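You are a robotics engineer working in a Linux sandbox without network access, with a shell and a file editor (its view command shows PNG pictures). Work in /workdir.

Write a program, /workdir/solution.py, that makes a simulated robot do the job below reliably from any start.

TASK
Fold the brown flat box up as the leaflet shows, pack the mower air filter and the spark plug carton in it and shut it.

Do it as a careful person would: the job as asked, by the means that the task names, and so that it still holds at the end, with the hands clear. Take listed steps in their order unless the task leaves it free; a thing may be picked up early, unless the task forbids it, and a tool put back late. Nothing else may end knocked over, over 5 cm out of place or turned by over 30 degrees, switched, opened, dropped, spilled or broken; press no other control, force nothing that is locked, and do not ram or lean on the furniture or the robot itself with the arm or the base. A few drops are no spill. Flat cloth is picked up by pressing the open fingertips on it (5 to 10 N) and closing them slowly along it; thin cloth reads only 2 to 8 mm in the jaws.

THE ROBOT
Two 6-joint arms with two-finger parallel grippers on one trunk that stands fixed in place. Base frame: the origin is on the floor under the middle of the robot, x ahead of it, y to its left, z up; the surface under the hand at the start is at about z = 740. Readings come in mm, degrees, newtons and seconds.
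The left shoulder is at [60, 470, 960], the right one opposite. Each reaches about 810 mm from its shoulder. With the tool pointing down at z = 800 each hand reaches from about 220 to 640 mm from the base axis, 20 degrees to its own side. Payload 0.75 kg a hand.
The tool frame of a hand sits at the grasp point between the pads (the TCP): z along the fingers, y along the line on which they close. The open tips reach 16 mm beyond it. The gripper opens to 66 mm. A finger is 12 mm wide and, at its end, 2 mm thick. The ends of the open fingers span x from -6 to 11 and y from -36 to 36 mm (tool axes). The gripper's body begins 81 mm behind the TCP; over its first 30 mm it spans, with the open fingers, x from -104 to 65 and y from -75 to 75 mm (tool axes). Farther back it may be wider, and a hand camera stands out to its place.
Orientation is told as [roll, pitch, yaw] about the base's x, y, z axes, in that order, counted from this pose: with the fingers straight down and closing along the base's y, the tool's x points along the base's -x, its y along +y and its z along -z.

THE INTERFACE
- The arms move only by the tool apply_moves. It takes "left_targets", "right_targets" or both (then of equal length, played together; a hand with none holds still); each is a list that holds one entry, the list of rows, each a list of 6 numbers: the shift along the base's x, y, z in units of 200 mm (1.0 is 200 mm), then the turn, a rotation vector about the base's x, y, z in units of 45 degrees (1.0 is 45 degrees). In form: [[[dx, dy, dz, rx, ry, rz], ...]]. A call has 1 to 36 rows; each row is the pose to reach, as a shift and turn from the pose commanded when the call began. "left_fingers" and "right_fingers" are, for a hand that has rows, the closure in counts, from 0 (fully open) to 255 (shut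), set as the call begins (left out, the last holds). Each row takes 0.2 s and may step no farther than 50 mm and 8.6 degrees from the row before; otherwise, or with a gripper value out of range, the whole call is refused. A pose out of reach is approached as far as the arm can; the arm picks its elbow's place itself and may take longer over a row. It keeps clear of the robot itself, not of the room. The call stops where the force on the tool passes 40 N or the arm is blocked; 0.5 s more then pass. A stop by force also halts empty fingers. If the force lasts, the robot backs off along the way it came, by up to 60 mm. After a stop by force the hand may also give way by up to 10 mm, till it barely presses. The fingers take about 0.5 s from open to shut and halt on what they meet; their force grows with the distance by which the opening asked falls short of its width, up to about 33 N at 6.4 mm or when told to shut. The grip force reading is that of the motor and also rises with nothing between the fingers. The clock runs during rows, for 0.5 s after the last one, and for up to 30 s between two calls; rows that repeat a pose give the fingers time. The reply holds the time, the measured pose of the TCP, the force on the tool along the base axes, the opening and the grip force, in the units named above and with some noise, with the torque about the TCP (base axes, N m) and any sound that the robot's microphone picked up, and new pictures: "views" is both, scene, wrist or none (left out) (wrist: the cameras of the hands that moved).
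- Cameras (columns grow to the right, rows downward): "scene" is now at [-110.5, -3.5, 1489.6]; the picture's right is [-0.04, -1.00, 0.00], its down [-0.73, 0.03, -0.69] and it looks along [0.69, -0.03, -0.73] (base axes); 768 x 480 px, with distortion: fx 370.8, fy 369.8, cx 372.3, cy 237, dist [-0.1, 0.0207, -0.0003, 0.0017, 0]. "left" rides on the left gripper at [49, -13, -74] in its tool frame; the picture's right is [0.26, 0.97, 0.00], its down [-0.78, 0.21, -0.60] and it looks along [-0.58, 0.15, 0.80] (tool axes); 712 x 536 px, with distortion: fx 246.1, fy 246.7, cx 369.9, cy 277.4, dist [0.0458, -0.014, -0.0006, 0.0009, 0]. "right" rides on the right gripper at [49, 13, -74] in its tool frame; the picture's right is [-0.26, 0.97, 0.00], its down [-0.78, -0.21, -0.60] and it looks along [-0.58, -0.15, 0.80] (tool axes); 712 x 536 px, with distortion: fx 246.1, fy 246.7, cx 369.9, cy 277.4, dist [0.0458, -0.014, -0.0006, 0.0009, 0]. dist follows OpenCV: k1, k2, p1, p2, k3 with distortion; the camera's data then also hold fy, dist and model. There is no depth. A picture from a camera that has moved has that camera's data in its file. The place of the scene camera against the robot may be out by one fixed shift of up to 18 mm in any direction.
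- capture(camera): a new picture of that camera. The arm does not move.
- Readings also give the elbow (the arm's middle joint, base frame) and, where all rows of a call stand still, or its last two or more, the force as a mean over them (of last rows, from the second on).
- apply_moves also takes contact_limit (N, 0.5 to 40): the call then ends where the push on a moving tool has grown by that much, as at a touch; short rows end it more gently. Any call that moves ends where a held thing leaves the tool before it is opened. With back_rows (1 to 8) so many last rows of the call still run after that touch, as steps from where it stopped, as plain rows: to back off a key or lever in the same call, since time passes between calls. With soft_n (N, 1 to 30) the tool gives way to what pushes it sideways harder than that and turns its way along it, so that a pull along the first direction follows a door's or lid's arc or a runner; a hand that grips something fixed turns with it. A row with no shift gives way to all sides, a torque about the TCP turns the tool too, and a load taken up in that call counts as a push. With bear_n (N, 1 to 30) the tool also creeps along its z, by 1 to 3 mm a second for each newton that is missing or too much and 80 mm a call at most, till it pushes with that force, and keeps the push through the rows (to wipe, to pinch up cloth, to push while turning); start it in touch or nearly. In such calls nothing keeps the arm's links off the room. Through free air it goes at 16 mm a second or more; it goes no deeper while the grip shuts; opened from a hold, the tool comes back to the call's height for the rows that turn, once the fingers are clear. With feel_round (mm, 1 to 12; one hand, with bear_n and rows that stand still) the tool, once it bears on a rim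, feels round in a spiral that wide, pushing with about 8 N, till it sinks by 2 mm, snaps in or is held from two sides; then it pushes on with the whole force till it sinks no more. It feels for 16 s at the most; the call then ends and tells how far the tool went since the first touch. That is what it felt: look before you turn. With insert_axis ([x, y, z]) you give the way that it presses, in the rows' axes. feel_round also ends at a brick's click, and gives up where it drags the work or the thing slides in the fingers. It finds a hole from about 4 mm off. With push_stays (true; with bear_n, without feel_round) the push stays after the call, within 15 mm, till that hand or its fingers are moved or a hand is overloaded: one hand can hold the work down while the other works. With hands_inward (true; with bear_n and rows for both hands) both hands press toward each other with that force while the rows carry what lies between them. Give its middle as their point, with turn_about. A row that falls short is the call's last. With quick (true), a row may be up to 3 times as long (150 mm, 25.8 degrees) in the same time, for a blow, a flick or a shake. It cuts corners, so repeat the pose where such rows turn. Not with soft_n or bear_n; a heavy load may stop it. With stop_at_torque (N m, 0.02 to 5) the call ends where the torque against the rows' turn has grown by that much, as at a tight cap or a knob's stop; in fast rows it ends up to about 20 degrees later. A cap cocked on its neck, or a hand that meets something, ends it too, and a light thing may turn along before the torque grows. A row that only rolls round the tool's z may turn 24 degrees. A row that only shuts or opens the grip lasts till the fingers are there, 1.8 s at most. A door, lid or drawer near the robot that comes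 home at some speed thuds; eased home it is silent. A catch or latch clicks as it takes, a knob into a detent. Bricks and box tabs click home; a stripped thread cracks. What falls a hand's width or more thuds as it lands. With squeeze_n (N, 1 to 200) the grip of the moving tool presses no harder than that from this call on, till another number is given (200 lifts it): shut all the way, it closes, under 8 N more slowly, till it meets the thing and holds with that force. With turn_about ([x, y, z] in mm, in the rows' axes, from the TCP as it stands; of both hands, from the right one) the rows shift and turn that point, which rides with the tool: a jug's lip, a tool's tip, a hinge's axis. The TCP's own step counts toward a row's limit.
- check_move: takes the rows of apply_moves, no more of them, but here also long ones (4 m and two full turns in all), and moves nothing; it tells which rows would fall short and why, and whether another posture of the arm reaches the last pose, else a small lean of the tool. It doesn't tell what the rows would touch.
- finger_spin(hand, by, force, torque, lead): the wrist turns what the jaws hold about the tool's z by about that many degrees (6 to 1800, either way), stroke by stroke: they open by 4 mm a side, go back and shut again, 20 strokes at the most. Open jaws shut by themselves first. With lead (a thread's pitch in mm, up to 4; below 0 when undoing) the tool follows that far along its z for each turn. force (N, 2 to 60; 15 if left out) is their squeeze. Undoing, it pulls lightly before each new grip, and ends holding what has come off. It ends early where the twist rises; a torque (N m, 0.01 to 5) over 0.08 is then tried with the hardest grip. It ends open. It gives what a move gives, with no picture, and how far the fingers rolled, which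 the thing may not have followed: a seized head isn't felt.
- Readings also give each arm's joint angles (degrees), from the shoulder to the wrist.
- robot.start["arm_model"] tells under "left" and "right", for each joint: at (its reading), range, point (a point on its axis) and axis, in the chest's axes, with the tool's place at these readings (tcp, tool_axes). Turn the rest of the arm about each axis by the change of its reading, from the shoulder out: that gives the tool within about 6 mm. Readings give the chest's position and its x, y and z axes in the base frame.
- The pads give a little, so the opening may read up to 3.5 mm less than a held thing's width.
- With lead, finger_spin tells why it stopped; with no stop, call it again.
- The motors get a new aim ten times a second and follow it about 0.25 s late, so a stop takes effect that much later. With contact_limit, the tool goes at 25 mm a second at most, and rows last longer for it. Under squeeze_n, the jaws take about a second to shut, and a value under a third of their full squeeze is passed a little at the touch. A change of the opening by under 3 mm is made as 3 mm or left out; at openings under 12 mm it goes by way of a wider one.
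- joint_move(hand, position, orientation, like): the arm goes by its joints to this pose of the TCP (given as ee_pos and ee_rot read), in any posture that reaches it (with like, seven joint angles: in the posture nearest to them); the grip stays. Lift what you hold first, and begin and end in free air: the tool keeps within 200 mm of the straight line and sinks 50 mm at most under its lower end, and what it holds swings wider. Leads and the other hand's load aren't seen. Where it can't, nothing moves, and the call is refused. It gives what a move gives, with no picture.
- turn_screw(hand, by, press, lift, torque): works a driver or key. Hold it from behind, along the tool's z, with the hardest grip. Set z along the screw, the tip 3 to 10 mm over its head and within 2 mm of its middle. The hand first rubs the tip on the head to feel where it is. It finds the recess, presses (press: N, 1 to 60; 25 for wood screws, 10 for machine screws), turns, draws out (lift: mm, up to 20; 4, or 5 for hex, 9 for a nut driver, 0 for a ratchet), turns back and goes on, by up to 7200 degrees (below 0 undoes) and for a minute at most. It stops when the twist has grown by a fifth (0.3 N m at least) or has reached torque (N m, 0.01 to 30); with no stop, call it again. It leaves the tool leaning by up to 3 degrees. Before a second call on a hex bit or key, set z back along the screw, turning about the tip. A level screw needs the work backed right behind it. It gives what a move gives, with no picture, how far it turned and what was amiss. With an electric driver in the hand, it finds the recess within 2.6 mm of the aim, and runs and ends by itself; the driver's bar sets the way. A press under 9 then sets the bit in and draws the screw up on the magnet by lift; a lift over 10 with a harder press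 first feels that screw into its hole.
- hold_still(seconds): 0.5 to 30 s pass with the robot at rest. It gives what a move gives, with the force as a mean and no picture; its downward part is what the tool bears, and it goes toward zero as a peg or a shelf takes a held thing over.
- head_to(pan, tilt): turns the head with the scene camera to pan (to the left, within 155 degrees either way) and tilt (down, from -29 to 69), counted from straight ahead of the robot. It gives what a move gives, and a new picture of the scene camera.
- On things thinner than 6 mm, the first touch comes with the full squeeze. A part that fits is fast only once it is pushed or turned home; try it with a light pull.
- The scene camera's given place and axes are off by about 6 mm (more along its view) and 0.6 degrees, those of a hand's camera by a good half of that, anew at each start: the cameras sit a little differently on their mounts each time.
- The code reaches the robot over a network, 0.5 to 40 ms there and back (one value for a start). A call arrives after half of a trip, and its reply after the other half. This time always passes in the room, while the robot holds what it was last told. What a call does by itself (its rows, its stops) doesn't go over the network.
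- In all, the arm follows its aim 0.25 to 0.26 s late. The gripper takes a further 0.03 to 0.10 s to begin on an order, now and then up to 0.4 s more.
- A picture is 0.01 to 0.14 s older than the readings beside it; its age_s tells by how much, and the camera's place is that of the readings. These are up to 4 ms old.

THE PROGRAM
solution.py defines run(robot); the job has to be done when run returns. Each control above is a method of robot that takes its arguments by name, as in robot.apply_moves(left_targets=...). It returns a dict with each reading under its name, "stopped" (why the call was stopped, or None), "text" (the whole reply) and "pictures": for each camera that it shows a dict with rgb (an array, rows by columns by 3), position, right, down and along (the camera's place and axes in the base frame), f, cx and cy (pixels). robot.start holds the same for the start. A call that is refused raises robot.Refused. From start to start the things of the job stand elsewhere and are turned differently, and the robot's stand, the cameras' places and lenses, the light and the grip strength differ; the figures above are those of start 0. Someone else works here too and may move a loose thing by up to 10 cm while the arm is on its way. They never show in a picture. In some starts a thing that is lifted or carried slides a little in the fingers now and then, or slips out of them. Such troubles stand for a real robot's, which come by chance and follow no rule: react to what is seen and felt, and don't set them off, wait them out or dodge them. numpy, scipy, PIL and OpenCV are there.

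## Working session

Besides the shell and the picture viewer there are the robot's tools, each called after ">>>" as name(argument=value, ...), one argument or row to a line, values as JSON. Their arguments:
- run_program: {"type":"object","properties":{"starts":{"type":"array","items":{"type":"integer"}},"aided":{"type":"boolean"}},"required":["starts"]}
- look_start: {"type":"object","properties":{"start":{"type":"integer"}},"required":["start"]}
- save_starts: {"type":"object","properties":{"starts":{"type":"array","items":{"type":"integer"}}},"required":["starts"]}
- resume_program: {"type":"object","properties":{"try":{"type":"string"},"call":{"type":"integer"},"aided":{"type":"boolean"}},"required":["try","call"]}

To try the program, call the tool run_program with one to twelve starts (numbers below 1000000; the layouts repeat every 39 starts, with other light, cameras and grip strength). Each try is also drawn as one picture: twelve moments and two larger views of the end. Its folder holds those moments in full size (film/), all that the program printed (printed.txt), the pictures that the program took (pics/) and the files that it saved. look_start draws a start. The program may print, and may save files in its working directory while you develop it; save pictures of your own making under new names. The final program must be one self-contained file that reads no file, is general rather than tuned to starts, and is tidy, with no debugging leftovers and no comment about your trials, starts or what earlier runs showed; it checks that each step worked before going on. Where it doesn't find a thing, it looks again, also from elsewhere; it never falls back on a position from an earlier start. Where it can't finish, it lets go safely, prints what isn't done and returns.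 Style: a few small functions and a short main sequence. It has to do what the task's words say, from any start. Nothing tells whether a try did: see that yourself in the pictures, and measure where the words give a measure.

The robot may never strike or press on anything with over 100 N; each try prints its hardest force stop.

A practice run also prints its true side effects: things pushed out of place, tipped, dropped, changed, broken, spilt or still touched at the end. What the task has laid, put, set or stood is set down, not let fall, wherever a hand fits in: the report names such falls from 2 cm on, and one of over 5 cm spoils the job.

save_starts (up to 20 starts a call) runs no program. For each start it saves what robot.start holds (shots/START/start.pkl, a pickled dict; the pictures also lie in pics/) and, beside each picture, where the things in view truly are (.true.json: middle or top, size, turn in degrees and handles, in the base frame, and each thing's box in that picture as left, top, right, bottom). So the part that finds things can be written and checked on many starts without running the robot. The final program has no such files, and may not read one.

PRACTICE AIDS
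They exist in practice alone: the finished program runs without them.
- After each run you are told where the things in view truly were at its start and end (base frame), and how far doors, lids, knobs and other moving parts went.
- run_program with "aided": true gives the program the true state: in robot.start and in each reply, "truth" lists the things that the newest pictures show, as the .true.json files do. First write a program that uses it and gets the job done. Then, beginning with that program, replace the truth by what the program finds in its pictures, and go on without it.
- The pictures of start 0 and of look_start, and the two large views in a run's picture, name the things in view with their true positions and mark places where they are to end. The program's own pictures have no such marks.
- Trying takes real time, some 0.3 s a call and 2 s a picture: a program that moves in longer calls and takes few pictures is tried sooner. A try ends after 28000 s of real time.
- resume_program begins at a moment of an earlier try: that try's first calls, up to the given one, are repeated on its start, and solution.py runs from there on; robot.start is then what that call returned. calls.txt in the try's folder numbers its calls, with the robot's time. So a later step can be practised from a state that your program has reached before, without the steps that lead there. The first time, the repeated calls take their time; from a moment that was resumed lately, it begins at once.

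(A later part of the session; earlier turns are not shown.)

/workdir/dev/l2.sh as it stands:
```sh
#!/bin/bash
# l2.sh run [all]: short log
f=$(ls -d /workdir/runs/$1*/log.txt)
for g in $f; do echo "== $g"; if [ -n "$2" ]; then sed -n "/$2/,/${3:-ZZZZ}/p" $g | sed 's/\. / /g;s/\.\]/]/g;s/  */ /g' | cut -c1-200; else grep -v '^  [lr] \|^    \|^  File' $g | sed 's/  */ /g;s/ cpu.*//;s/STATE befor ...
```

>>> run_program(
  starts=[78,79,80,86,87,88,90,91],
  aided=true,
)

```text
start 78: the program ran to its end; ended at 1679 s after 860 calls; force stops 0; side effects: none; picture: runs/067_start78/film.png
truly, at the start (base frame, mm): brown flat box middle [329.0, 146.0, 741.0], turned 19.0 degrees; mower air filter middle [343.0, -204.0, 750.0], turned 54.0 degrees; brown flat box inside top [329.0, 147.0, 743.0], turned 19.0 degrees; spark plug carton middle [496.0, -172.0, 751.0], turned -91.0 degrees; brown flat box front wall middle [364.0, 45.0, 741.0], turned to -0.0 degrees (shut 90.0, open 0.0); brown flat box wall top middle [373.0, 19.0, 741.0], turned to -0.0 degrees (shut 90.0, open 0.0); brown flat box left side middle [219.0, 108.0, 741.0], turned to 0.0 degrees (shut 90.0, open 0.0); brown flat box inner wall middle [381.0, -7.0, 741.0], turned to -0.0 degrees (shut 90.0, open 0.0); brown flat box right side middle [439.0, 183.0, 741.0], turned to 0.0 degrees (shut 90.0, open 0.0); brown flat box left front ear middle [254.0, 7.0, 741.0], turned to -0.0 degrees (shut 90.0, open 0.0); brown flat box right front ear middle [474.0, 82.0, 741.0], turned to -0.0 degrees (shut 90.0, open 0.0); brown flat box back wall middle [295.0, 246.0, 741.0], turned to -0.0 degrees (shut 90.0, open 0.0); brown flat box left back ear middle [185.0, 208.0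, 741.0], turned to 0.0 degrees (shut 90.0, open 0.0); brown flat box right back ear middle [405.0, 283.0, 741.0], turned to 0.0 degrees (shut 90.0, open 0.0); brown flat box lid middle [262.0, 342.0, 741.0], turned to -0.0 degrees (shut 90.0, open 0.0); brown flat box left lid wing middle [161.0, 311.0, 741.0], turned to 0.0 degrees (shut 90.0, open 0.0)
truly, at the end (base frame, mm): brown flat box middle [370.0, 34.0, 741.0], turned 0.0 degrees; mower air filter middle [391.0, 38.0, 753.0], turned -91.0 degrees; brown flat box inside top [370.0, 36.0, 743.0], turned 0.0 degrees; spark plug carton middle [333.0, 41.0, 754.0], turned -90.0 degrees; brown flat box back wall middle [370.0, 117.0, 766.0], turned to 87.5 degrees (shut 90.0, open 0.0); brown flat box right back ear middle [434.0, 113.0, 766.0], turned to 89.5 degrees (shut 90.0, open 0.0); brown flat box lid middle [370.0, 42.0, 788.0], turned to 94.3 degrees (shut 90.0, open 0.0); brown flat box wall top middle [369.0, -44.0, 791.0], turned to 89.2 degrees (shut 90.0, open 0.0); brown flat box front wall middle [369.0, -47.0, 766.0], turned to 89.4 degrees (shut 90.0, open 0.0); brown flat box left lid wing middle [283.0, 40.0, 769.0], turned to 91.2 degrees (shut 90.0, open 0.0); brown flat box inner wall middle [369.0, -40.0, 766.0], turned to 89.9 degrees (shut 90.0, open 0.0); brown flat box left side middle [278.0, 35.0, 766.0], turned to 89.6 degrees (shut 90.0, open 0.0); brown flat box right front ear middle [431.0, -44.0, 766.0], turned to 89.6 degrees (shut 90.0, open 0.0); brown flat box right side middle [461.0, 34.0, 766.0], turned to 90.3 degrees (shut 90.0, open 0.0)
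truly, parts that move: brown flat box front wall turns from 90 (shut) to 0 (open) degrees: -0 at the start, -1.8 to 93.4 on the way, 89.4 at the end; brown flat box wall top turns from 90 (shut) to 0 (open) degrees: -0 at the start, -0.1 to 97.5 on the way, 89.2 at the end; brown flat box left side turns from 90 (shut) to 0 (open) degrees: 0 at the start, 0 to 144.3 on the way, 89.6 at the end; brown flat box inner wall turns from 90 (shut) to 0 (open) degrees: -0 at the start, -0 to 106 on the way, 89.9 at the end; brown flat box right side turns from 90 (shut) to 0 (open) degrees: 0 at the start, 0 to 135.5 on the way, 90.3 at the end; brown flat box left front ear turns from 90 (shut) to 0 (open) degrees: -0 at the start, -22.5 to 146 on the way, 89.6 at the end; brown flat box right front ear turns from 90 (shut) to 0 (open) degrees: -0 at the start, -2.2 to 145.6 on the way, 89.6 at the end; brown flat box back wall turns from 90 (shut) to 0 (open) degrees: -0 at the start, -1.3 to 90.5 on the way, 87.5 at the end
done

start 79: the program ran to its end; ended at 1789 s after 922 calls; force stops 1, the hardest at 40 N; side effects: none; picture: runs/067_start79/film.png
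truly, at the start (base frame, mm): brown flat box middle [383.0, 195.0, 741.0], turned 2.0 degrees; mower air filter middle [464.0, -156.0, 750.0], turned 149.0 degrees; brown flat box inside top [383.0, 197.0, 743.0], turned 2.0 degrees; spark plug carton middle [269.0, -52.0, 751.0], turned 90.0 degrees; brown flat box inner wall middle [389.0, 34.0, 741.0], turned to 0.0 degrees (shut 90.0, open 0.0); brown flat box wall top middle [388.0, 61.0, 741.0], turned to -0.0 degrees (shut 90.0, open 0.0); brown flat box back wall middle [379.0, 301.0, 741.0], turned to -0.0 degrees (shut 90.0, open 0.0); brown flat box left side middle [267.0, 191.0, 741.0], turned to 0.0 degrees (shut 90.0, open 0.0); brown flat box front wall middle [387.0, 89.0, 741.0], turned to -0.0 degrees (shut 90.0, open 0.0); brown flat box left back ear middle [264.0, 297.0, 741.0], turned to 0.0 degrees (shut 90.0, open 0.0); brown flat box right side middle [499.0, 200.0, 741.0], turned to 0.0 degrees (shut 90.0, open 0.0); brown flat box right front ear middle [503.0, 92.0, 741.0], turned to -0.0 degrees (shut 90.0, open 0.0); brown flat box left front ear middle [271.0, 84.0, 741.0], turned to -0.0 degrees (shut 90.0, open 0.0); brown flat box right back ear middle [495.0, 305.0, 741.0], turned to 0.0 degrees (shut 90.0, open 0.0); brown flat box lid middle [376.0, 402.0, 741.0], turned to 0.0 degrees (shut 90.0, open 0.0); brown flat box left lid wing middle [270.0, 402.0, 741.0], turned to 0.0 degrees (shut 90.0, open 0.0)
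truly, at the end (base frame, mm): brown flat box middle [365.0, 42.0, 741.0], turned -2.0 degrees; mower air filter middle [386.0, 46.0, 753.0], turned 88.0 degrees; brown flat box inside top [365.0, 43.0, 743.0], turned -2.0 degrees; brown flat box back wall middle [368.0, 124.0, 766.0], turned to 87.5 degrees (shut 90.0, open 0.0); brown flat box right back ear middle [431.0, 118.0, 766.0], turned to 89.5 degrees (shut 90.0, open 0.0); brown flat box lid middle [365.0, 49.0, 788.0], turned to 94.0 degrees (shut 90.0, open 0.0); brown flat box wall top middle [363.0, -37.0, 790.0], turned to 90.7 degrees (shut 90.0, open 0.0); brown flat box left lid wing middle [278.0, 49.0, 769.0], turned to 87.8 degrees (shut 90.0, open 0.0); brown flat box left side middle [273.0, 45.0, 766.0], turned to 89.5 degrees (shut 90.0, open 0.0); brown flat box front wall middle [362.0, -40.0, 766.0], turned to 89.4 degrees (shut 90.0, open 0.0); brown flat box inner wall middle [363.0, -33.0, 766.0], turned to 88.5 degrees (shut 90.0, open 0.0); brown flat box right front ear middle [425.0, -39.0, 766.0], turned to 89.6 degrees (shut 90.0, open 0.0); brown flat box lid flap middle [363.0, -28.0, 766.0], turned to 85.7 degrees (shut 90.0, open 0.0); brown flat box right side middle [456.0, 39.0, 766.0], turned to 90.6 degrees (shut 90.0, open 0.0)
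truly, parts that move: brown flat box inner wall turns from 90 (shut) to 0 (open) degrees: 0 at the start, 0 to 107.8 on the way, 88.5 at the end; brown flat box wall top turns from 90 (shut) to 0 (open) degrees: -0 at the start, -0.1 to 98.7 on the way, 90.7 at the end; brown flat box back wall turns from 90 (shut) to 0 (open) degrees: -0 at the start, -1.3 to 90.5 on the way, 87.5 at the end; brown flat box left side turns from 90 (shut) to 0 (open) degrees: 0 at the start, 0 to 141 on the way, 89.5 at the end; brown flat box front wall turns from 90 (shut) to 0 (open) degrees: -0 at the start, -2.5 to 93.2 on the way, 89.4 at the end; brown flat box left back ear turns from 90 (shut) to 0 (open) degrees: 0 at the start, -13.5 to 155.2 on the way, 89.5 at the end; brown flat box right side turns from 90 (shut) to 0 (open) degrees: 0 at the start, 0 to 136.7 on the way, 90.6 at the end; brown flat box right front ear turns from 90 (shut) to 0 (open) degrees: -0 at the start, -5.4 to 146.4 on the way, 89.6 at the end
done

start 80: the program ran to its end; ended at 1851 s after 925 calls; force stops 0; side effects: none; picture: runs/067_start80/film.png
truly, at the start (base frame, mm): brown flat box middle [392.0, 81.0, 741.0], turned 23.0 degrees; mower air filter middle [446.0, -226.0, 750.0], turned 77.0 degrees; brown flat box inside top [392.0, 82.0, 743.0], turned 23.0 degrees; spark plug carton middle [325.0, -198.0, 751.0], turned -41.0 degrees; brown flat box inner wall middle [456.0, -68.0, 741.0], turned to -0.0 degrees (shut 90.0, open 0.0); brown flat box left side middle [285.0, 35.0, 741.0], turned to 0.0 degrees (shut 90.0, open 0.0); brown flat box left back ear middle [244.0, 132.0, 741.0], turned to 0.0 degrees (shut 90.0, open 0.0); brown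 flat box wall top middle [445.0, -42.0, 741.0], turned to -0.0 degrees (shut 90.0, open 0.0); brown flat box left front ear middle [328.0, -64.0, 741.0], turned to -0.0 degrees (shut 90.0, open 0.0); brown flat box back wall middle [350.0, 179.0, 741.0], turned to -0.0 degrees (shut 90.0, open 0.0); brown flat box front wall middle [434.0, -17.0, 741.0], turned to -0.0 degrees (shut 90.0, open 0.0); brown flat box left lid wing middle [212.0, 233.0, 741.0], turned to 0.0 degrees (shut 90.0, open 0.0); brown flat box lid middle [311.0, 271.0, 741.0], turned to -0.0 degrees (shut 90.0, open 0.0); brown flat box right side middle [499.0, 127.0, 741.0], turned to 0.0 degrees (shut 90.0, open 0.0); brown flat box right back ear middle [457.0, 224.0, 741.0], turned to 0.0 degrees (shut 90.0, open 0.0); brown flat box right front ear middle [541.0, 28.0, 741.0], turned to -0.0 degrees (shut 90.0, open 0.0)
truly, at the end (base frame, mm): brown flat box middle [378.0, -106.0, 741.0], turned -13.0 degrees; mower air filter middle [391.0, -88.0, 753.0], turned 73.0 degrees; brown flat box inside top [379.0, -105.0, 743.0], turned -13.0 degrees; spark plug carton middle [339.0, -64.0, 754.0], turned -104.0 degrees; brown flat box wall top middle [360.0, -183.0, 790.0], turned to 92.6 degrees (shut 90.0, open 0.0); brown flat box front wall middle [359.0, -186.0, 766.0], turned to 89.4 degrees (shut 90.0, open 0.0); brown flat box right front ear middle [421.0, -197.0, 766.0], turned to 89.6 degrees (shut 90.0, open 0.0); brown flat box inner wall middle [361.0, -179.0, 766.0], turned to 86.6 degrees (shut 90.0, open 0.0); brown flat box lid flap middle [416.0, 52.0, 933.0], turned to 63.5 degrees (shut 90.0, open 0.0); brown flat box right side middle [468.0, -128.0, 766.0], turned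 to 89.4 degrees (shut 90.0, open 0.0); brown flat box left lid wing middle [324.0, 40.0, 857.0], turned to 90.3 degrees (shut 90.0, open 0.0); brown flat box left side middle [289.0, -85.0, 766.0], turned to 89.6 degrees (shut 90.0, open 0.0); brown flat box lid middle [412.0, 36.0, 847.0], turned to 20.9 degrees (shut 90.0, open 0.0); brown flat box right back ear middle [459.0, -45.0, 766.0], turned to 90.3 degrees (shut 90.0, open 0.0)
truly, parts that move: brown flat box inner wall turns from 90 (shut) to 0 (open) degrees: -0 at the start, -0 to 107.6 on the way, 86.6 at the end; brown flat box left side turns from 90 (shut) to 0 (open) degrees: 0 at the start, 0 to 143.4 on the way, 89.6 at the end; brown flat box left back ear turns from 90 (shut) to 0 (open) degrees: 0 at the start, -19.9 to 155 on the way, 90.3 at the end; brown flat box wall top turns from 90 (shut) to 0 (open) degrees: -0 at the start, -0.1 to 99 on the way, 92.6 at the end; brown flat box left front ear turns from 90 (shut) to 0 (open) degrees: -0 at the start, -19.9 to 146.6 on the way, 89.6 at the end; brown flat box back wall turns from 90 (shut) to 0 (open) degrees: -0 at the start, -1.5 to 90.8 on the way, 45.9 at the end; brown flat box front wall turns from 90 (shut) to 0 (open) degrees: -0 at the start, -2.4 to 92.3 on the way, 89.4 at the end; brown flat box left lid wing turns from 90 (shut) to 0 (open) degrees: 0 at the start, 0 to 152.8 on the way, 90.3 at the end
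FAILED Trouble('the lid does not stay shut')

start 86: the program ran to its end; ended at 1549 s after 788 calls; force stops 0; side effects: none; picture: runs/067_start86/film.png
truly, at the start (base frame, mm): brown flat box middle [399.0, 126.0, 741.0], turned -10.0 degrees; mower air filter middle [492.0, -190.0, 750.0], turned 15.0 degrees; brown flat box inside top [400.0, 128.0, 743.0], turned -10.0 degrees; spark plug carton middle [328.0, -219.0, 751.0], turned -158.0 degrees; brown flat box left side middle [285.0, 145.0, 741.0], turned to 0.0 degrees (shut 90.0, open 0.0); brown flat box left front ear middle [267.0, 39.0, 741.0], turned to -0.0 degrees (shut 90.0, open 0.0); brown flat box front wall middle [382.0, 21.0, 741.0], turned to -0.0 degrees (shut 90.0, open 0.0); brown flat box left back ear middle [303.0, 249.0, 741.0], turned to 0.0 degrees (shut 90.0, open 0.0); brown flat box wall top middle [377.0, -6.0, 741.0], turned to -0.0 degrees (shut 90.0, open 0.0); brown flat box back wall middle [417.0, 231.0, 741.0], turned to -0.0 degrees (shut 90.0, open 0.0); brown flat box inner wall middle [373.0, -33.0, 741.0], turned to 0.0 degrees (shut 90.0, open 0.0); brown flat box right side middle [514.0, 107.0, 741.0], turned to 0.0 degrees (shut 90.0, open 0.0); brown flat box right front ear middle [496.0, 1.0, 741.0], turned to -0.0 degrees (shut 90.0, open 0.0); brown flat box right back ear middle [531.0, 211.0, 741.0], turned to 0.0 degrees (shut 90.0, open 0.0); brown flat box left lid wing middle [330.0, 351.0, 741.0], turned to 0.0 degrees (shut 90.0, open 0.0); brown flat box lid middle [434.0, 330.0, 741.0], turned to 0.0 degrees (shut 90.0, open 0.0)
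truly, at the end (base frame, mm): brown flat box middle [367.0, 37.0, 741.0], turned -3.0 degrees; mower air filter middle [389.0, 43.0, 753.0], turned -93.0 degrees; brown flat box inside top [367.0, 39.0, 743.0], turned -3.0 degrees; brown flat box back wall middle [371.0, 119.0, 766.0], turned to 87.9 degrees (shut 90.0, open 0.0); brown flat box right back ear middle [435.0, 112.0, 766.0], turned to 89.5 degrees (shut 90.0, open 0.0); brown flat box wall top middle [364.0, -41.0, 791.0], turned to 89.6 degrees (shut 90.0, open 0.0); brown flat box lid middle [367.0, 44.0, 787.0], turned to 94.5 degrees (shut 90.0, open 0.0); brown flat box front wall middle [363.0, -45.0, 766.0], turned to 89.4 degrees (shut 90.0, open 0.0); brown flat box left lid wing middle [281.0, 45.0, 768.0], turned to 92.6 degrees (shut 90.0, open 0.0); brown flat box inner wall middle [364.0, -38.0, 766.0], turned to 89.6 degrees (shut 90.0, open 0.0); brown flat box left side middle [276.0, 41.0, 766.0], turned to 89.6 degrees (shut 90.0, open 0.0); brown flat box right front ear middle [426.0, -44.0, 766.0], turned to 89.6 degrees (shut 90.0, open 0.0); brown flat box lid flap middle [364.0, -33.0, 764.0], turned to 85.2 degrees (shut 90.0, open 0.0)
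truly, parts that move: brown flat box left side turns from 90 (shut) to 0 (open) degrees: 0 at the start, 0 to 144.1 on the way, 89.6 at the end; brown flat box left front ear turns from 90 (shut) to 0 (open) degrees: -0 at the start, -22 to 146.4 on the way, 89.6 at the end; brown flat box front wall turns from 90 (shut) to 0 (open) degrees: -0 at the start, -1.8 to 92.4 on the way, 89.4 at the end; brown flat box left back ear turns from 90 (shut) to 0 (open) degrees: 0 at the start, -21.9 to 153.8 on the way, 90.1 at the end; brown flat box wall top turns from 90 (shut) to 0 (open) degrees: -0 at the start, -0.1 to 98.6 on the way, 89.6 at the end; brown flat box back wall turns from 90 (shut) to 0 (open) degrees: -0 at the start, -1.4 to 90.5 on the way, 87.9 at the end; brown flat box inner wall turns from 90 (shut) to 0 (open) degrees: 0 at the start, 0 to 107.8 on the way, 89.6 at the end; brown flat box right side turns from 90 (shut) to 0 (open) degrees: 0 at the start, 0 to 140.5 on the way, 90 at the end
done

start 87: the program ran to its end; ended at 1732 s after 905 calls; force stops 2, the hardest at 48 N; side effects: none; picture: runs/067_start87/film.png
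truly, at the start (base frame, mm): brown flat box middle [319.0, 85.0, 741.0], turned 27.0 degrees; mower air filter middle [553.0, -159.0, 750.0], turned -129.0 degrees; brown flat box inside top [318.0, 87.0, 743.0], turned 27.0 degrees; spark plug carton middle [384.0, -216.0, 751.0], turned 173.0 degrees; brown flat box right side middle [422.0, 138.0, 741.0], turned to 0.0 degrees (shut 90.0, open 0.0); brown flat box back wall middle [271.0, 180.0, 741.0], turned to -0.0 degrees (shut 90.0, open 0.0); brown flat box front wall middle [366.0, -10.0, 741.0], turned to -0.0 degrees (shut 90.0, open 0.0); brown flat box right back ear middle [375.0, 232.0, 741.0], turned to 0.0 degrees (shut 90.0, open 0.0); brown flat box left side middle [215.0, 33.0, 741.0], turned to 0.0 degrees (shut 90.0, open 0.0); brown flat box wall top middle [379.0, -35.0, 741.0], turned to -0.0 degrees (shut 90.0, open 0.0); brown flat box inner wall middle [391.0, -59.0, 741.0], turned to -0.0 degrees (shut 90.0, open 0.0); brown flat box right front ear middle [470.0, 41.0, 741.0], turned to -0.0 degrees (shut 90.0, open 0.0); brown flat box left back ear middle [167.0, 128.0, 741.0], turned to 0.0 degrees (shut 90.0, open 0.0); brown flat box left front ear middle [263.0, -63.0, 741.0], turned to -0.0 degrees (shut 90.0, open 0.0); brown flat box lid middle [225.0, 271.0, 741.0], turned to 0.0 degrees (shut 90.0, open 0.0); brown flat box right lid wing middle [319.0, 321.0, 741.0], turned to 0.0 degrees (shut 90.0, open 0.0)
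truly, at the end (base frame, mm): brown flat box middle [365.0, 43.0, 741.0], turned -2.0 degrees; mower air filter middle [389.0, 42.0, 753.0], turned -92.0 degrees; brown flat box inside top [366.0, 44.0, 743.0], turned -2.0 degrees; spark plug carton middle [327.0, 47.0, 754.0], turned 88.0 degrees; brown flat box back wall middle [369.0, 125.0, 766.0], turned to 87.7 degrees (shut 90.0, open 0.0); brown flat box right back ear middle [432.0, 118.0, 766.0], turned to 89.5 degrees (shut 90.0, open 0.0); brown flat box lid middle [366.0, 50.0, 788.0], turned to 94.4 degrees (shut 90.0, open 0.0); brown flat box wall top middle [362.0, -36.0, 790.0], turned to 92.6 degrees (shut 90.0, open 0.0); brown flat box left lid wing middle [278.0, 51.0, 769.0], turned to 87.9 degrees (shut 90.0, open 0.0); brown flat box front wall middle [362.0, -39.0, 766.0], turned to 89.4 degrees (shut 90.0, open 0.0); brown flat box left side middle [274.0, 46.0, 766.0], turned to 89.6 degrees (shut 90.0, open 0.0); brown flat box inner wall middle [362.0, -32.0, 766.0], turned to 86.6 degrees (shut 90.0, open 0.0); brown flat box right front ear middle [424.0, -38.0, 766.0], turned to 89.6 degrees (shut 90.0, open 0.0); brown flat box lid flap middle [363.0, -28.0, 765.0], turned to 85.3 degrees (shut 90.0, open 0.0)
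truly, parts that move: brown flat box right side turns from 90 (shut) to 0 (open) degrees: 0 at the start, 0 to 139.9 on the way, 90.5 at the end; brown flat box back wall turns from 90 (shut) to 0 (open) degrees: -0 at the start, -1.7 to 90.5 on the way, 87.7 at the end; brown flat box front wall turns from 90 (shut) to 0 (open) degrees: -0 at the start, -4.1 to 91.7 on the way, 89.4 at the end; brown flat box right back ear turns from 90 (shut) to 0 (open) degrees: 0 at the start, -11.1 to 150.2 on the way, 89.5 at the end; brown flat box left side turns from 90 (shut) to 0 (open) degrees: 0 at the start, 0 to 145.1 on the way, 89.6 at the end; brown flat box wall top turns from 90 (shut) to 0 (open) degrees: -0 at the start, -0.1 to 98.4 on the way, 92.6 at the end; brown flat box inner wall turns from 90 (shut) to 0 (open) degrees: -0 at the start, -0 to 108.4 on the way, 86.6 at the end; brown flat box right front ear turns from 90 (shut) to 0 (open) degrees: -0 at the start, -11.1 to 142.8 on the way, 89.6 at the end
done

start 88: the program ran to its end; ended at 1711 s after 866 calls; force stops 0; side effects: none; picture: runs/067_start88/film.png
truly, at the start (base frame, mm): brown flat box middle [430.0, 237.0, 741.0], turned 14.0 degrees; mower air filter middle [404.0, -150.0, 750.0], turned 3.0 degrees; brown flat box inside top [430.0, 239.0, 743.0], turned 14.0 degrees; spark plug carton middle [396.0, -37.0, 751.0], turned -176.0 degrees; brown flat box back wall middle [404.0, 340.0, 741.0], turned to -0.0 degrees (shut 90.0, open 0.0); brown flat box right back ear middle [517.0, 368.0, 741.0], turned to 0.0 degrees (shut 90.0, open 0.0); brown flat box right side middle [543.0, 265.0, 741.0], turned to 0.0 degrees (shut 90.0, open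 0.0); brown flat box lid middle [380.0, 438.0, 741.0], turned to 0.0 degrees (shut 90.0, open 0.0); brown flat box left front ear middle [344.0, 105.0, 741.0], turned to -0.0 degrees (shut 90.0, open 0.0); brown flat box right lid wing middle [482.0, 467.0, 741.0], turned to 0.0 degrees (shut 90.0, open 0.0); brown flat box left back ear middle [292.0, 311.0, 741.0], turned to 0.0 degrees (shut 90.0, open 0.0); brown flat box inner wall middle [469.0, 80.0, 741.0], turned to 0.0 degrees (shut 90.0, open 0.0); leaflet middle [687.0, 221.0, 873.0], turned -84.0 degrees; brown flat box left side middle [317.0, 209.0, 741.0], turned to 0.0 degrees (shut 90.0, open 0.0); brown flat box wall top middle [463.0, 107.0, 741.0], turned to -0.0 degrees (shut 90.0, open 0.0); brown flat box left lid wing middle [276.0, 415.0, 741.0], turned to 0.0 degrees (shut 90.0, open 0.0)
truly, at the end (base frame, mm): brown flat box middle [357.0, 31.0, 741.0], turned -3.0 degrees; mower air filter middle [377.0, 34.0, 753.0], turned -92.0 degrees; brown flat box inside top [357.0, 33.0, 743.0], turned -3.0 degrees; brown flat box back wall middle [362.0, 114.0, 766.0], turned to 87.6 degrees (shut 90.0, open 0.0); brown flat box right back ear middle [425.0, 106.0, 766.0], turned to 89.5 degrees (shut 90.0, open 0.0); brown flat box wall top middle [353.0, -47.0, 791.0], turned to 90.5 degrees (shut 90.0, open 0.0); brown flat box lid middle [357.0, 38.0, 788.0], turned to 94.2 degrees (shut 90.0, open 0.0); leaflet middle [687.0, 221.0, 873.0], turned -84.0 degrees; brown flat box front wall middle [353.0, -51.0, 766.0], turned to 89.4 degrees (shut 90.0, open 0.0); brown flat box inner wall middle [353.0, -43.0, 766.0], turned to 88.7 degrees (shut 90.0, open 0.0); brown flat box right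 front ear middle [415.0, -51.0, 766.0], turned to 89.6 degrees (shut 90.0, open 0.0); brown flat box left lid wing middle [271.0, 40.0, 769.0], turned to 90.8 degrees (shut 90.0, open 0.0); brown flat box lid flap middle [353.0, -39.0, 766.0], turned to 85.5 degrees (shut 90.0, open 0.0); brown flat box left side middle [266.0, 36.0, 766.0], turned to 89.5 degrees (shut 90.0, open 0.0)
truly, parts that move: brown flat box back wall turns from 90 (shut) to 0 (open) degrees: -0 at the start, -1.2 to 90.5 on the way, 87.6 at the end; brown flat box right back ear turns from 90 (shut) to 0 (open) degrees: 0 at the start, -17.6 to 149.1 on the way, 89.5 at the end; brown flat box right side turns from 90 (shut) to 0 (open) degrees: 0 at the start, 0 to 142.6 on the way, 90.7 at the end; brown flat box lid turns from 90 (shut) to 0 (open) degrees: 0 at the start, -0.3 to 94.2 on the way, 94.2 at the end; brown flat box left front ear turns from 90 (shut) to 0 (open) degrees: -0 at the start, -16.9 to 146.7 on the way, 89.6 at the end; brown flat box right lid wing turns from 90 (shut) to 0 (open) degrees: 0 at the start, 0 to 153.9 on the way, 90.2 at the end; brown flat box left back ear turns from 90 (shut) to 0 (open) degrees: 0 at the start, -16.9 to 153.6 on the way, 90.1 at the end; brown flat box inner wall turns from 90 (shut) to 0 (open) degrees: 0 at the start, 0 to 109.7 on the way, 88.7 at the end
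done

start 90: the program ran to its end; ended at 1658 s after 851 calls; force stops 2, the hardest at 40 N; side effects: none; picture: runs/067_start90/film.png
truly, at the start (base frame, mm): brown flat box middle [361.0, 162.0, 741.0], turned 6.0 degrees; mower air filter middle [579.0, -130.0, 750.0], turned 106.0 degrees; brown flat box inside top [361.0, 163.0, 743.0], turned 6.0 degrees; spark plug carton middle [475.0, -115.0, 751.0], turned -133.0 degrees; brown flat box left side middle [246.0, 151.0, 741.0], turned to 0.0 degrees (shut 90.0, open 0.0); brown flat box back wall middle [351.0, 268.0, 741.0], turned to -0.0 degrees (shut 90.0, open 0.0); brown flat box left back ear middle [236.0, 256.0, 741.0], turned to 0.0 degrees (shut 90.0, open 0.0); brown flat box front wall middle [372.0, 56.0, 741.0], turned to -0.0 degrees (shut 90.0, open 0.0); brown flat box left front ear middle [256.0, 44.0, 741.0], turned to -0.0 degrees (shut 90.0, open 0.0); brown flat box wall top middle [374.0, 28.0, 741.0], turned to -0.0 degrees (shut 90.0, open 0.0); brown flat box right side middle [477.0, 173.0, 741.0], turned to 0.0 degrees (shut 90.0, open 0.0); brown flat box right back ear middle [467.0, 278.0, 741.0], turned to 0.0 degrees (shut 90.0, open 0.0); brown flat box inner wall middle [377.0, 1.0, 741.0], turned to -0.0 degrees (shut 90.0, open 0.0); brown flat box lid middle [341.0, 368.0, 741.0], turned to 0.0 degrees (shut 90.0, open 0.0); brown flat box left lid wing middle [236.0, 361.0, 741.0], turned to 0.0 degrees (shut 90.0, open 0.0); brown flat box right front ear middle [487.0, 66.0, 741.0], turned to -0.0 degrees (shut 90.0, open 0.0)
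truly, at the end (base frame, mm): brown flat box middle [362.0, 35.0, 741.0], turned -2.0 degrees; mower air filter middle [382.0, 37.0, 753.0], turned 88.0 degrees; brown flat box inside top [362.0, 36.0, 743.0], turned -2.0 degrees; spark plug carton middle [322.0, 41.0, 754.0], turned -92.0 degrees; brown flat box back wall middle [365.0, 117.0, 766.0], turned to 87.6 degrees (shut 90.0, open 0.0); brown flat box right back ear middle [429.0, 111.0, 766.0], turned to 89.5 degrees (shut 90.0, open 0.0); brown flat box wall top middle [360.0, -44.0, 790.0], turned to 91.5 degrees (shut 90.0, open 0.0); brown flat box lid middle [363.0, 42.0, 787.0], turned to 94.9 degrees (shut 90.0, open 0.0); brown flat box front wall middle [360.0, -47.0, 766.0], turned to 89.4 degrees (shut 90.0, open 0.0); brown flat box inner wall middle [360.0, -40.0, 766.0], turned to 87.7 degrees (shut 90.0, open 0.0); brown flat box right front ear middle [422.0, -46.0, 766.0], turned to 89.6 degrees (shut 90.0, open 0.0); brown flat box left lid wing middle [276.0, 42.0, 768.0], turned to 92.5 degrees (shut 90.0, open 0.0); brown flat box lid flap middle [360.0, -35.0, 764.0], turned to 84.8 degrees (shut 90.0, open 0.0); brown flat box left side middle [271.0, 38.0, 766.0], turned to 89.7 degrees (shut 90.0, open 0.0)
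truly, parts that move: brown flat box left side turns from 90 (shut) to 0 (open) degrees: 0 at the start, 0 to 143.1 on the way, 89.7 at the end; brown flat box back wall turns from 90 (shut) to 0 (open) degrees: -0 at the start, -1.5 to 90.5 on the way, 87.6 at the end; brown flat box left back ear turns from 90 (shut) to 0 (open) degrees: 0 at the start, -19 to 154.6 on the way, 90 at the end; brown flat box front wall turns from 90 (shut) to 0 (open) degrees: -0 at the start, -1.3 to 92.2 on the way, 89.4 at the end; brown flat box left front ear turns from 90 (shut) to 0 (open) degrees: -0 at the start, -19 to 146.6 on the way, 89.6 at the end; brown flat box wall top turns from 90 (shut) to 0 (open) degrees: -0 at the start, -0.1 to 98.6 on the way, 91.5 at the end; brown flat box right side turns from 90 (shut) to 0 (open) degrees: 0 at the start, 0 to 141.4 on the way, 89.7 at the end; brown flat box right back ear turns from 90 (shut) to 0 (open) degrees: 0 at the start, -14.2 to 149.8 on the way, 89.5 at the end
done

start 91: the program ran to its end; ended at 1698 s after 875 calls; force stops 0; side effects: none; picture: runs/067_start91/film.png
truly, at the start (base frame, mm): brown flat box middle [418.0, 196.0, 741.0], turned 9.0 degrees; mower air filter middle [435.0, -179.0, 750.0], turned 122.0 degrees; brown flat box inside top [418.0, 198.0, 743.0], turned 9.0 degrees; spark plug carton middle [311.0, -158.0, 751.0], turned 27.0 degrees; brown flat box left side middle [303.0, 179.0, 741.0], turned to 0.0 degrees (shut 90.0, open 0.0); brown flat box front wall middle [434.0, 91.0, 741.0], turned to -0.0 degrees (shut 90.0, open 0.0); brown flat box left front ear middle [320.0, 72.0, 741.0], turned to -0.0 degrees (shut 90.0, open 0.0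); brown flat box back wall middle [402.0, 301.0, 741.0], turned to -0.0 degrees (shut 90.0, open 0.0); brown flat box wall top middle [438.0, 63.0, 741.0], turned to -0.0 degrees (shut 90.0, open 0.0); brown flat box left back ear middle [288.0, 283.0, 741.0], turned to 0.0 degrees (shut 90.0, open 0.0); brown flat box inner wall middle [442.0, 36.0, 741.0], turned to 0.0 degrees (shut 90.0, open 0.0); brown flat box right side middle [533.0, 213.0, 741.0], turned to 0.0 degrees (shut 90.0, open 0.0); brown flat box right front ear middle [549.0, 107.0, 741.0], turned to -0.0 degrees (shut 90.0, open 0.0); brown flat box right back ear middle [517.0, 318.0, 741.0], turned to 0.0 degrees (shut 90.0, open 0.0); leaflet middle [667.0, 152.0, 873.0], turned -83.0 degrees; brown flat box lid middle [387.0, 401.0, 741.0], turned to 0.0 degrees (shut 90.0, open 0.0)
truly, at the end (base frame, mm): brown flat box middle [373.0, 38.0, 741.0], turned 0.0 degrees; mower air filter middle [392.0, 45.0, 753.0], turned 90.0 degrees; brown flat box inside top [373.0, 39.0, 743.0], turned 0.0 degrees; brown flat box back wall middle [373.0, 120.0, 766.0], turned to 87.6 degrees (shut 90.0, open 0.0); brown flat box right back ear middle [437.0, 116.0, 766.0], turned to 89.5 degrees (shut 90.0, open 0.0); brown flat box wall top middle [373.0, -41.0, 791.0], turned to 90.1 degrees (shut 90.0, open 0.0); brown flat box lid middle [373.0, 45.0, 788.0], turned to 94.5 degrees (shut 90.0, open 0.0); brown flat box front wall middle [373.0, -44.0, 766.0], turned to 89.4 degrees (shut 90.0, open 0.0); brown flat box left lid wing middle [285.0, 42.0, 769.0], turned to 88.4 degrees (shut 90.0, open 0.0); brown flat box inner wall middle [373.0, -37.0, 766.0], turned to 89.1 degrees (shut 90.0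, open 0.0); brown flat box left side middle [281.0, 38.0, 766.0], turned to 89.6 degrees (shut 90.0, open 0.0); brown flat box right front ear middle [435.0, -41.0, 766.0], turned to 89.6 degrees (shut 90.0, open 0.0); leaflet middle [667.0, 152.0, 873.0], turned -83.0 degrees
truly, parts that move: brown flat box left side turns from 90 (shut) to 0 (open) degrees: 0 at the start, 0 to 145.2 on the way, 89.6 at the end; brown flat box front wall turns from 90 (shut) to 0 (open) degrees: -0 at the start, -1.6 to 92.1 on the way, 89.4 at the end; brown flat box left front ear turns from 90 (shut) to 0 (open) degrees: -0 at the start, -25 to 147 on the way, 89.6 at the end; brown flat box back wall turns from 90 (shut) to 0 (open) degrees: -0 at the start, -1.2 to 90.5 on the way, 87.6 at the end; brown flat box wall top turns from 90 (shut) to 0 (open) degrees: -0 at the start, -0.1 to 99 on the way, 90.1 at the end; brown flat box left back ear turns from 90 (shut) to 0 (open) degrees: 0 at the start, -25 to 155.5 on the way, 90 at the end; brown flat box inner wall turns from 90 (shut) to 0 (open) degrees: 0 at the start, 0 to 104.5 on the way, 89.1 at the end; brown flat box right side turns from 90 (shut) to 0 (open) degrees: 0 at the start, 0 to 139.6 on the way, 90.3 at the end
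done
```

```bash
cd /workdir; cp -r src src_067; dev/l3.sh 067_ | tr -d '\n' | sed 's/067_/\n067_/g;s/\[survey[^]]*\] CAL left True CAL right True//g;s/fold_ear@[0-9]* //g' | cut -c1-900
```

```text
067_start78  [clear_space 29 t63] carry@31 [fold_sides 48 t95] side+@58: 6 (slip) 5 7 32 70 75 80 side-@193: 6 8 31 73 80 85 [fold_ears 295 t522] [roll_front 365 t733] raise_front@375 push_over@401 (slip) seat_inner_wall@420 <click, click> [crease_lid 433 t875] wing+@442: 9 7 9 10 28 65 81 89 wing-@613: 13 31 66 84 100 !!wing-=93 flap@700: 8 34 61 !!wing-=93 [raise_lid 750 t1444] lift_lid@760 [pack 782 t1524] carry@784 !!wing-=93 carry@803 [shut_lid 821 t1592] tip_lid@824 tuck_flap@838 !!wing-=91 DONE [end 859 t1676]
067_start79  [clear_space 29 t63] carry@31 carry@50 [fold_sides 68 t129] side+@79: 1 1 5 14 (F40) 11 38 71 78 81 side-@239: 8 10 31 70 80 83 [fold_ears 341 t605] [roll_front 412 t820] raise_front@421 push_over@450 (slip) (slip) seat_inner_wall@470 !!rim=78 !!inner=101 !!side+=89 !!side-=90 !!side+=88 !!inner=100 !!rim=79 push_over@500 <click, click> seat_inner_wall@518 [crease_lid 529 t1064] wing+@538: 9 13 17 37 68 84 90 wing-@672: 11 30 70 81 86 flap@758: 9 35 59 [raise_lid 806 t1547] lift_lid@817 [pack 841 t1631] carry@843 carry@860 [shut_lid 878 t1697] tip_lid@881 tuck_flap@899 DONE [end 921 t1786]
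067_start80  [clear_space 29 t63] carry@31 noitem[3] carry@41 carry@60 [fold_sides 76 t137] side+@97: 8 9 32 (slip) (slip) 64 81 (slip) 83 side-@219: 6 9 27 (slip) 67 78 58 !!side-=84 (slip) 85 [fold_ears 345 t613] [roll_front 413 t823] raise_front@423 push_over@451 (slip) seat_inner_wall@470 <click, click> [crease_lid 484 t968] wing+@494: 14 23 !!wing+=31 (slip) 58 85 wing-@575: 11 (slip) 23 (slip) 51 90 flap@648: 10 32 60 [raise_lid 700 t1351] lift_lid@710 [pack 733 t1432] carry@735 carry@753 [shut_lid 770 t1498] tip_lid@773 !!flap=60 !!wing+=78 tuck_flap@788 !!flap=62 tip_lid@815 !!wing+=77 tuck_flap@827 !!flap=63 !!wing+=76 tip_lid@852 tuck_flap@865 tip_lid@889 tuck_flap@902 !!flap=64 <run_path>.Trouble: the lid does not stay shut [end 924 t1848]
067_start86  [clear_space 29 t63] carry@31 noitem[3] carry@40 carry@58 [fold_sides 73 t137] side+@95: 5 13 38 68 79 (slip) 83 side-@209: 20 !!side-=9 (slip) 32 72 80 85 [fold_ears 301 t528] [roll_front 370 t739] raise_front@381 push_over@408 seat_inner_wall@426 <click, click> [crease_lid 441 t887] wing+@450: 7 26 52 87 wing-@533: 10 30 73 85 100 flap@623: 8 34 61 [raise_lid 672 t1307] lift_lid@681 [pack 707 t1390] carry@709 carry@731 [shut_lid 748 t1460] tip_lid@751 tuck_flap@763 !!wing-=93 DONE [end 787 t1546]
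067_start87  [clear_space 29 t64] carry@32 [fold_sides 50 t95] side+@62: 3 10 30 (slip) 68 79 84 side-@178: 6 29 (slip) 66 80 86 [fold_ears 271 t473] [roll_front 340 t684] raise_front@351 (F42) !!rim=8 raise_front@371 (F48) !!rim=11 !!front=43 push_over@411 (slip) seat_inner_wall@430 !!rim=77 !!inner=102 !!inner=101 !!rim=78 push_over@461 <click, click> seat_inner_wall@478 [crease_lid 489 t986] wing+@501: 8 7 26 (slip) 56 86 wing-@601: 13 (slip) 25 40 70 84 86 flap@707: 9 34 57 61 [raise_lid 771 t1468] lift_lid@788 [pack 813 t1557] carry@815 (slip) carry@829 carry@847 [shut_lid 867 t1646] tip_lid@870 tuck_flap@882 DONE [end 904 t1729]
067_start88  [clear_space 29 t61] carry@31 carry@51 [fold_sides 69 t136] side+@80: 1 4 10 32 (slip) 65 80 (slip) 85 side-@210: 8 31 (slip) 68 79 84 [fold_ears 301 t545] [roll_front 370 t757] raise_front@381 push_over@408 seat_inner_wall@426 !!inner=102 !!inner=101 push_over@448 <click, click> seat_inner_wall@465 [crease_lid 476 t988] wing+@485: 7 16 41 68 84 91 wing-@607: 12 21 38 65 100 !!wing-=92 flap@697: 7 34 59 !!wing-=92 [raise_lid 748 t1468] lift_lid@758 [pack 784 t1554] carry@786 !!wing-=92 carry@805 [shut_lid 827 t1624] tip_lid@830 !!flap=58 tuck_flap@844 !!wing-=91 DONE [end 865 t1709]
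067_start90  [clear_space 29 t63] carry@32 [fold_sides 50 t95] side+@60: 4 8 29 (slip) 68 76 (slip) 84 side-@182: 9 (F40) 11 31 72 80 84 [fold_ears 284 t500] [roll_front 353 t711] raise_front@363 push_over@388 (slip) seat_inner_wall@407 !!rim=78 !!inner=102 !!inner=101 push_over@438 <click, click> seat_inner_wall@454 [crease_lid 465 t951] wing+@474: 7 17 37 69 86 wing-@569: 9 22 38 (F40) 70 81 100 !!wing-=94 flap@675: 9 37 61 [raise_lid 722 t1395] lift_lid@735 [pack 763 t1482] carry@765 carry@776 carry@794 [shut_lid 811 t1569] tip_lid@814 !!flap=59 tuck_flap@827 DONE [end 850 t1655]
067_start91  [clear_space 29 t63] carry@31 carry@54 carry@65 [fold_sides 83 t144] side+@94: 4 9 29 (slip) 67 77 83 side-@214: 8 30 71 80 86 [fold_ears 304 t534] [roll_front 377 t751] raise_front@388 push_over@415 (slip) seat_inner_wall@435 !!inner=101 !!inner=99 push_over@456 <click, click> seat_inner_wall@473 [crease_lid 484 t984] wing+@494: 7 14 26 (slip) 59 75 85 wing-@608: 14 28 (slip) 52 88 flap@680: 7 33 44 61 [raise_lid 750 t1447] lift_lid@761 [pack 790 t1536] carry@792 carry@812 [shut_lid 834 t1608] tip_lid@837 !!flap=60 tuck_flap@853 DONE [end 874 t1695]
```

```bash
cd /workdir && dev/l2.sh 067_start80 'before shut_lid' | cut -c1-210 | grep -v '^ File\|~~\|^ [a-z_]*[(:]' | head -64
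```

```text
== /workdir/runs/067_start80/log.txt
STATE before shut_lid call 770 clock 1498.0 real 2070
 r [ -1 -188 140] [ -1 -152 153] e [-1 0 -4] P 0 F [-3 -3 1] w 38.4 t 1502 
LOOK [106, 107] ok 454/1 200/0 [371.4 40.6 -0.8] back=42 lid=-1 | TRUE B[371, 40, 741]0 cpu 3.2
STATE before tip_lid call 773 clock 1502.0 real 2077
 r [ -2 -68 80] e [-2 -2 -0] P 0 F [-3 -2 3] w 0.0 t 1508 
 r [ 0 -65 58] e [0 1 1] P 0 F [-3 -3 3] w 0.0 t 1510 
 r [ 1 -64 52] e [1 2 1] P 0 F [-3 -4 3] w 0.0 t 1511 
 r [ 2 -65 50] e [ 1 1 -1] P 22 F [ 5 7 14] w 0.0 t 1513 B[371, 40, 742]0 C[331, 48, 754]-90 rim=82.1 inner=97.0
 l [ 0 285 76] [ 0 290 71] e [ 0 -1 0] P 0 F [ 2 -0 -4] w 6.0 t 1519 B[371, 39, 742]0 F[389, 46, 753]90 rim=85.6 inner=93.6
 l [ -2 233 72] e [-2 -1 -2] P 0 F [-4 1 3] w 0.0 t 1521 
 l [ 1 59 166] e [ 1 3 -1] P 0 F [-6 5 0] w 0.0 t 1526 B[370, 39, 742]0 F[389, 45, 753]90 C[330, 47, 754]-90 rim=87.6 inner=91.6 back=90.5 lid=10.1
 l [ 8 -7 129] e [ 8 1 20] P 0 F [-8 16 18] w 0.0 t 1528 B[377, 21, 741]-3 F[396, 36, 753]87 C[337, 41, 754]-92 front=90.5 rim=92.8 inner=86.3 lid=41.0 side+=90.9 back ear+=96.2 wing+=83.4 side-=89.6
 r [ 1 -67 46] e [ 1 -1 -4] P 0 F [-2 -3 0] w 0.0 t 1530 B[377, 19, 741]-3 F[396, 33, 753]87 C[337, 39, 754]-92 front=89.4 side+=90.2 back ear+=97.6 wing+=80.8
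 r [ 2 -164 141] e [2 1 1] P 0 F [-0 -0 -4] w 0.0 t 1533 F[396, 32, 753]86 side+=89.3 back ear+=98.2 wing+=78.2 back ear-=98.5
LOOK [108, 109] ok 412/1 213/9 [379.2 18.5 -3.5] rim=89 inner=90 back=91 lid=41 flap=69 | TRUE B[377, 19, 741]-3 !!flap=60 !!wing+=78 !!back ear+=98 !!back ear-=98 cpu 2.8
STATE before tuck_flap call 788 clock 1533.1 real 2125
 r [ 1 -42 180] [ 1 -13 210] e [1 1 1] P 0 F [-0 -1 -0] w 41.7 t 1540 B[377, 18, 741]-3 F[396, 31, 753]86 C[338, 38, 754]-92
 r [ 3 -64 119] [ 3 -35 150] e [3 3 8] P 0 F [ 0 -2 7] w 42.3 t 1544 B[378, 18, 741]-3 flap=102.9 wing+=77.6
 l [-1 99 33] e [-1 1 -1] P 0 F [ 2 -0 1] w 0.0 t 1549 flap=103.8 back ear+=91.0 back ear-=92.8
 l [-1 87 32] e [-1 1 -2] P 0 F [-4 3 3] w 0.0 t 1551 lid=41.7
 r [ 1 -64 102] [ 1 -33 113] e [ 1 -0 2] P 0 F [-5 -5 0] w 32.1 t 1554 B[377, 4, 741]-3 F[396, 17, 753]86 C[337, 24, 754]-92 back=64.1 lid=21.6
 r [ -0 -57 93] [ -0 -33 106] e [ 0 1 -2] P 0 F [ 4 5 -2] w 27.0 t 1556 
 r [ 0 -57 93] [ 0 -34 107] e [ 1 1 -1] P 0 F [ 4 6 -2] w 27.0 t 1557 
 r [ -0 -60 84] [ -0 -39 100] e [1 0 0] P 0 F [ 2 4 -1] w 27.0 t 1558 
 r [ -1 -61 75] [ -1 -41 92] e [-0 1 1] P 0 F [1 0 2] w 27.0 t 1560 
 r [ 1 -64 63] [ 1 -44 81] e [1 1 1] P 0 F [0 0 2] w 27.0 t 1561 
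 r [ -0 -66 53] [ -0 -46 72] e [1 1 1] P 0 F [1 1 2] w 27.0 t 1563 
 r [ 0 -75 64] [ 0 -49 72] e [ 0 -0 1] P 0 F [-4 -5 1] w 27.0 t 1566 
 r [ 0 -111 50] [ 0 -48 68] e [ 0 1 -0] P 0 F [ 5 7 -3] w 66.0 t 1568 
 r [ -2 -117 28] [ -2 -53 46] e [-2 -3 -5] P 7 F [1 1 2] w 66.0 t 1569 
 l [ -2 206 173] e [-2 0 -1] P 0 F [ 0 -1 -3] w 0.0 t 1572 lid=20.8 flap=62.2
 r [ 1 -212 134] [ 0 -149 152] e [1 1 1] P 0 F [ 5 4 -2] w 66.0 t 1576 back=45.8
 l [-67 377 243] e [-1 -1 -1] P 0 F [ 0 0 -4] w 0.0 t 1579 
 r [ -16 -455 245] [ -20 -389 245] e [-0 -1 1] P 0 F [4 0 0] w 66.0 t 1583 
LOOK [110] ok 395/8 [378.6 3.6 -4 ] back=42 lid=25 flap=86 | TRUE B[377, 4, 741]-3 !!flap=62 !!wing+=78 cpu 2.5
 r [ -0 -201 137] [ 0 -139 159] e [ 0 0 -2] P 0 F [-4 -4 0] w 66.0 t 1594 
LOOK [111, 112] ok 462/0 275/8 [378.5 4.3 -3.8] back=47 lid=19 flap=59 | TRUE B[377, 4, 741]-3 cpu 3.3
STATE before tip_lid call 815 clock 1594.3 real 2213
 r [ -1 -65 81] e [-1 1 -0] P 0 F [-1 -1 2] w 0.0 t 1601 
 r [ 0 -66 57] e [ 0 -0 1] P 0 F [-3 -4 3] w 0.0 t 1602 
 r [ 0 -66 51] e [ 0 0 -0] P 0 F [-3 -2 3] w 0.0 t 1604 
 r [ 0 -66 49] e [ 0 -0 -2] P 22 F [ 4 7 14] w 0.0 t 1605 B[377, 4, 742]-3
 l [ 1 251 121] [ 1 255 116] e [ 1 -0 -1] P 0 F [1 1 2] w 6.0 t 1609 
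 l [ -1 199 119] e [-1 1 -0] P 0 F [-5 1 2] w 0.0 t 1611 
 l [ -0 19 152] e [-0 1 1] P 0 F [-5 4 2] w 0.0 t 1615 B[376, 4, 742]-3 F[396, 16, 754]86 C[337, 24, 755]-92 back=89.2 lid=32.3
 l [ 7 -7 129] e [ 7 2 20] P 0 F [-11 18 18] w 0.0 t 1617 B[381, -13, 742]-6 F[399, 3, 753]84 C[342, 19, 754]-94 front=90.5 back=90.7 lid=41.4 front ear+=90.8 back ear+=94.0
 r [ 0 -66 47] e [ 0 0 -4] P 0 F [-4 -2 0] w 0.0 t 1619 B[381, -17, 741]-6 F[399, -3, 753]83 C[342, 15, 754]-95 front=89.4 front ear+=89.6 back ear+=94.7
 r [ 2 -164 141] e [2 1 1] P 0 F [ 2 2 -4] w 0.0 t 1622 B[381, -18, 741]-6 C[342, 14, 754]-95 back ear-=94.4
LOOK [113, 114] ok 424/1 206/9 [382.7 -18.8 -7 ] back=91 lid=42 flap=68 | TRUE B[381, -18, 741]-6 !!flap=62 !!wing+=77 cpu 3.0
STATE before tuck_flap call 827 clock 1622.1 real 2256
 r [ 0 -43 179] [ 0 -13 209] e [0 1 0] P 0 F [-3 -3 1] w 42.0 t 1629 B[381, -19, 741]-6 F[399, -4, 753]83
 r [ 1 -55 130] [ 1 -25 163] e [ 1 12 20] P 0 F [ 2 8 16] w 44.7 g 8 t 1633 C[342, 13, 754]-95 rim=92.1 inner=87.1 flap=75.8 wing+=76.6
 l [ 1 98 35] e [1 0 1] P 0 F [-1 0 2] w 0.0 t 1637 B[381, -19, 742]-6 rim=91.3 inner=87.8 flap=77.7 back ear+=95.3
 l [ 1 86 34] e [1 0 0] P 0 F [-5 3 3] w 0.0 t 1639 F[399, -5, 753]83 flap=79.0
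 r [ 1 -62 102] [ 1 -32 113] e [1 1 1] P 0 F [-3 -5 0] w 31.8 t 1642 B[379, -34, 741]-7 F[397, -20, 753]82 C[341, -2, 754]-96 back=64.0 lid=21.4 back ear+=90.9 wing+=75.9 back ear-=92.7
 r [ -1 -57 96] [ -1 -34 109] e [0 1 1] P 0 F [ 5 6 -3] w 26.7 t 1644 
 r [ -1 -57 93] [ -1 -34 107] e [-0 2 1] P 0 F [ 4 6 -3] w 26.7 t 1645 
 r [ 1 -60 84] [ 1 -39 100] e [0 1 2] P 0 F [ 0 -0 1] w 26.7 t 1646 
 r [ 1 -63 72] [ 1 -43 90] e [1 1 1] P 0 F [0 1 2] w 26.7 t 1648 
 r [ -1 -63 63] [ -1 -44 82] e [0 2 1] P 0 F [-1 2 2] w 26.7 t 1649 
 r [ 0 -66 54] [ 0 -47 72] e [1 1 2] P 0 F [2 1 2] w 26.7 t 1651 
 r [ 0 -75 64] [ 1 -49 71] e [1 0 1] P 0 F [-3 -4 0] w 26.7 t 1654 
 r [ -0 -111 50] [ 0 -48 68] e [0 2 0] P 0 F [ 4 6 -3] w 65.7 t 1655 
```

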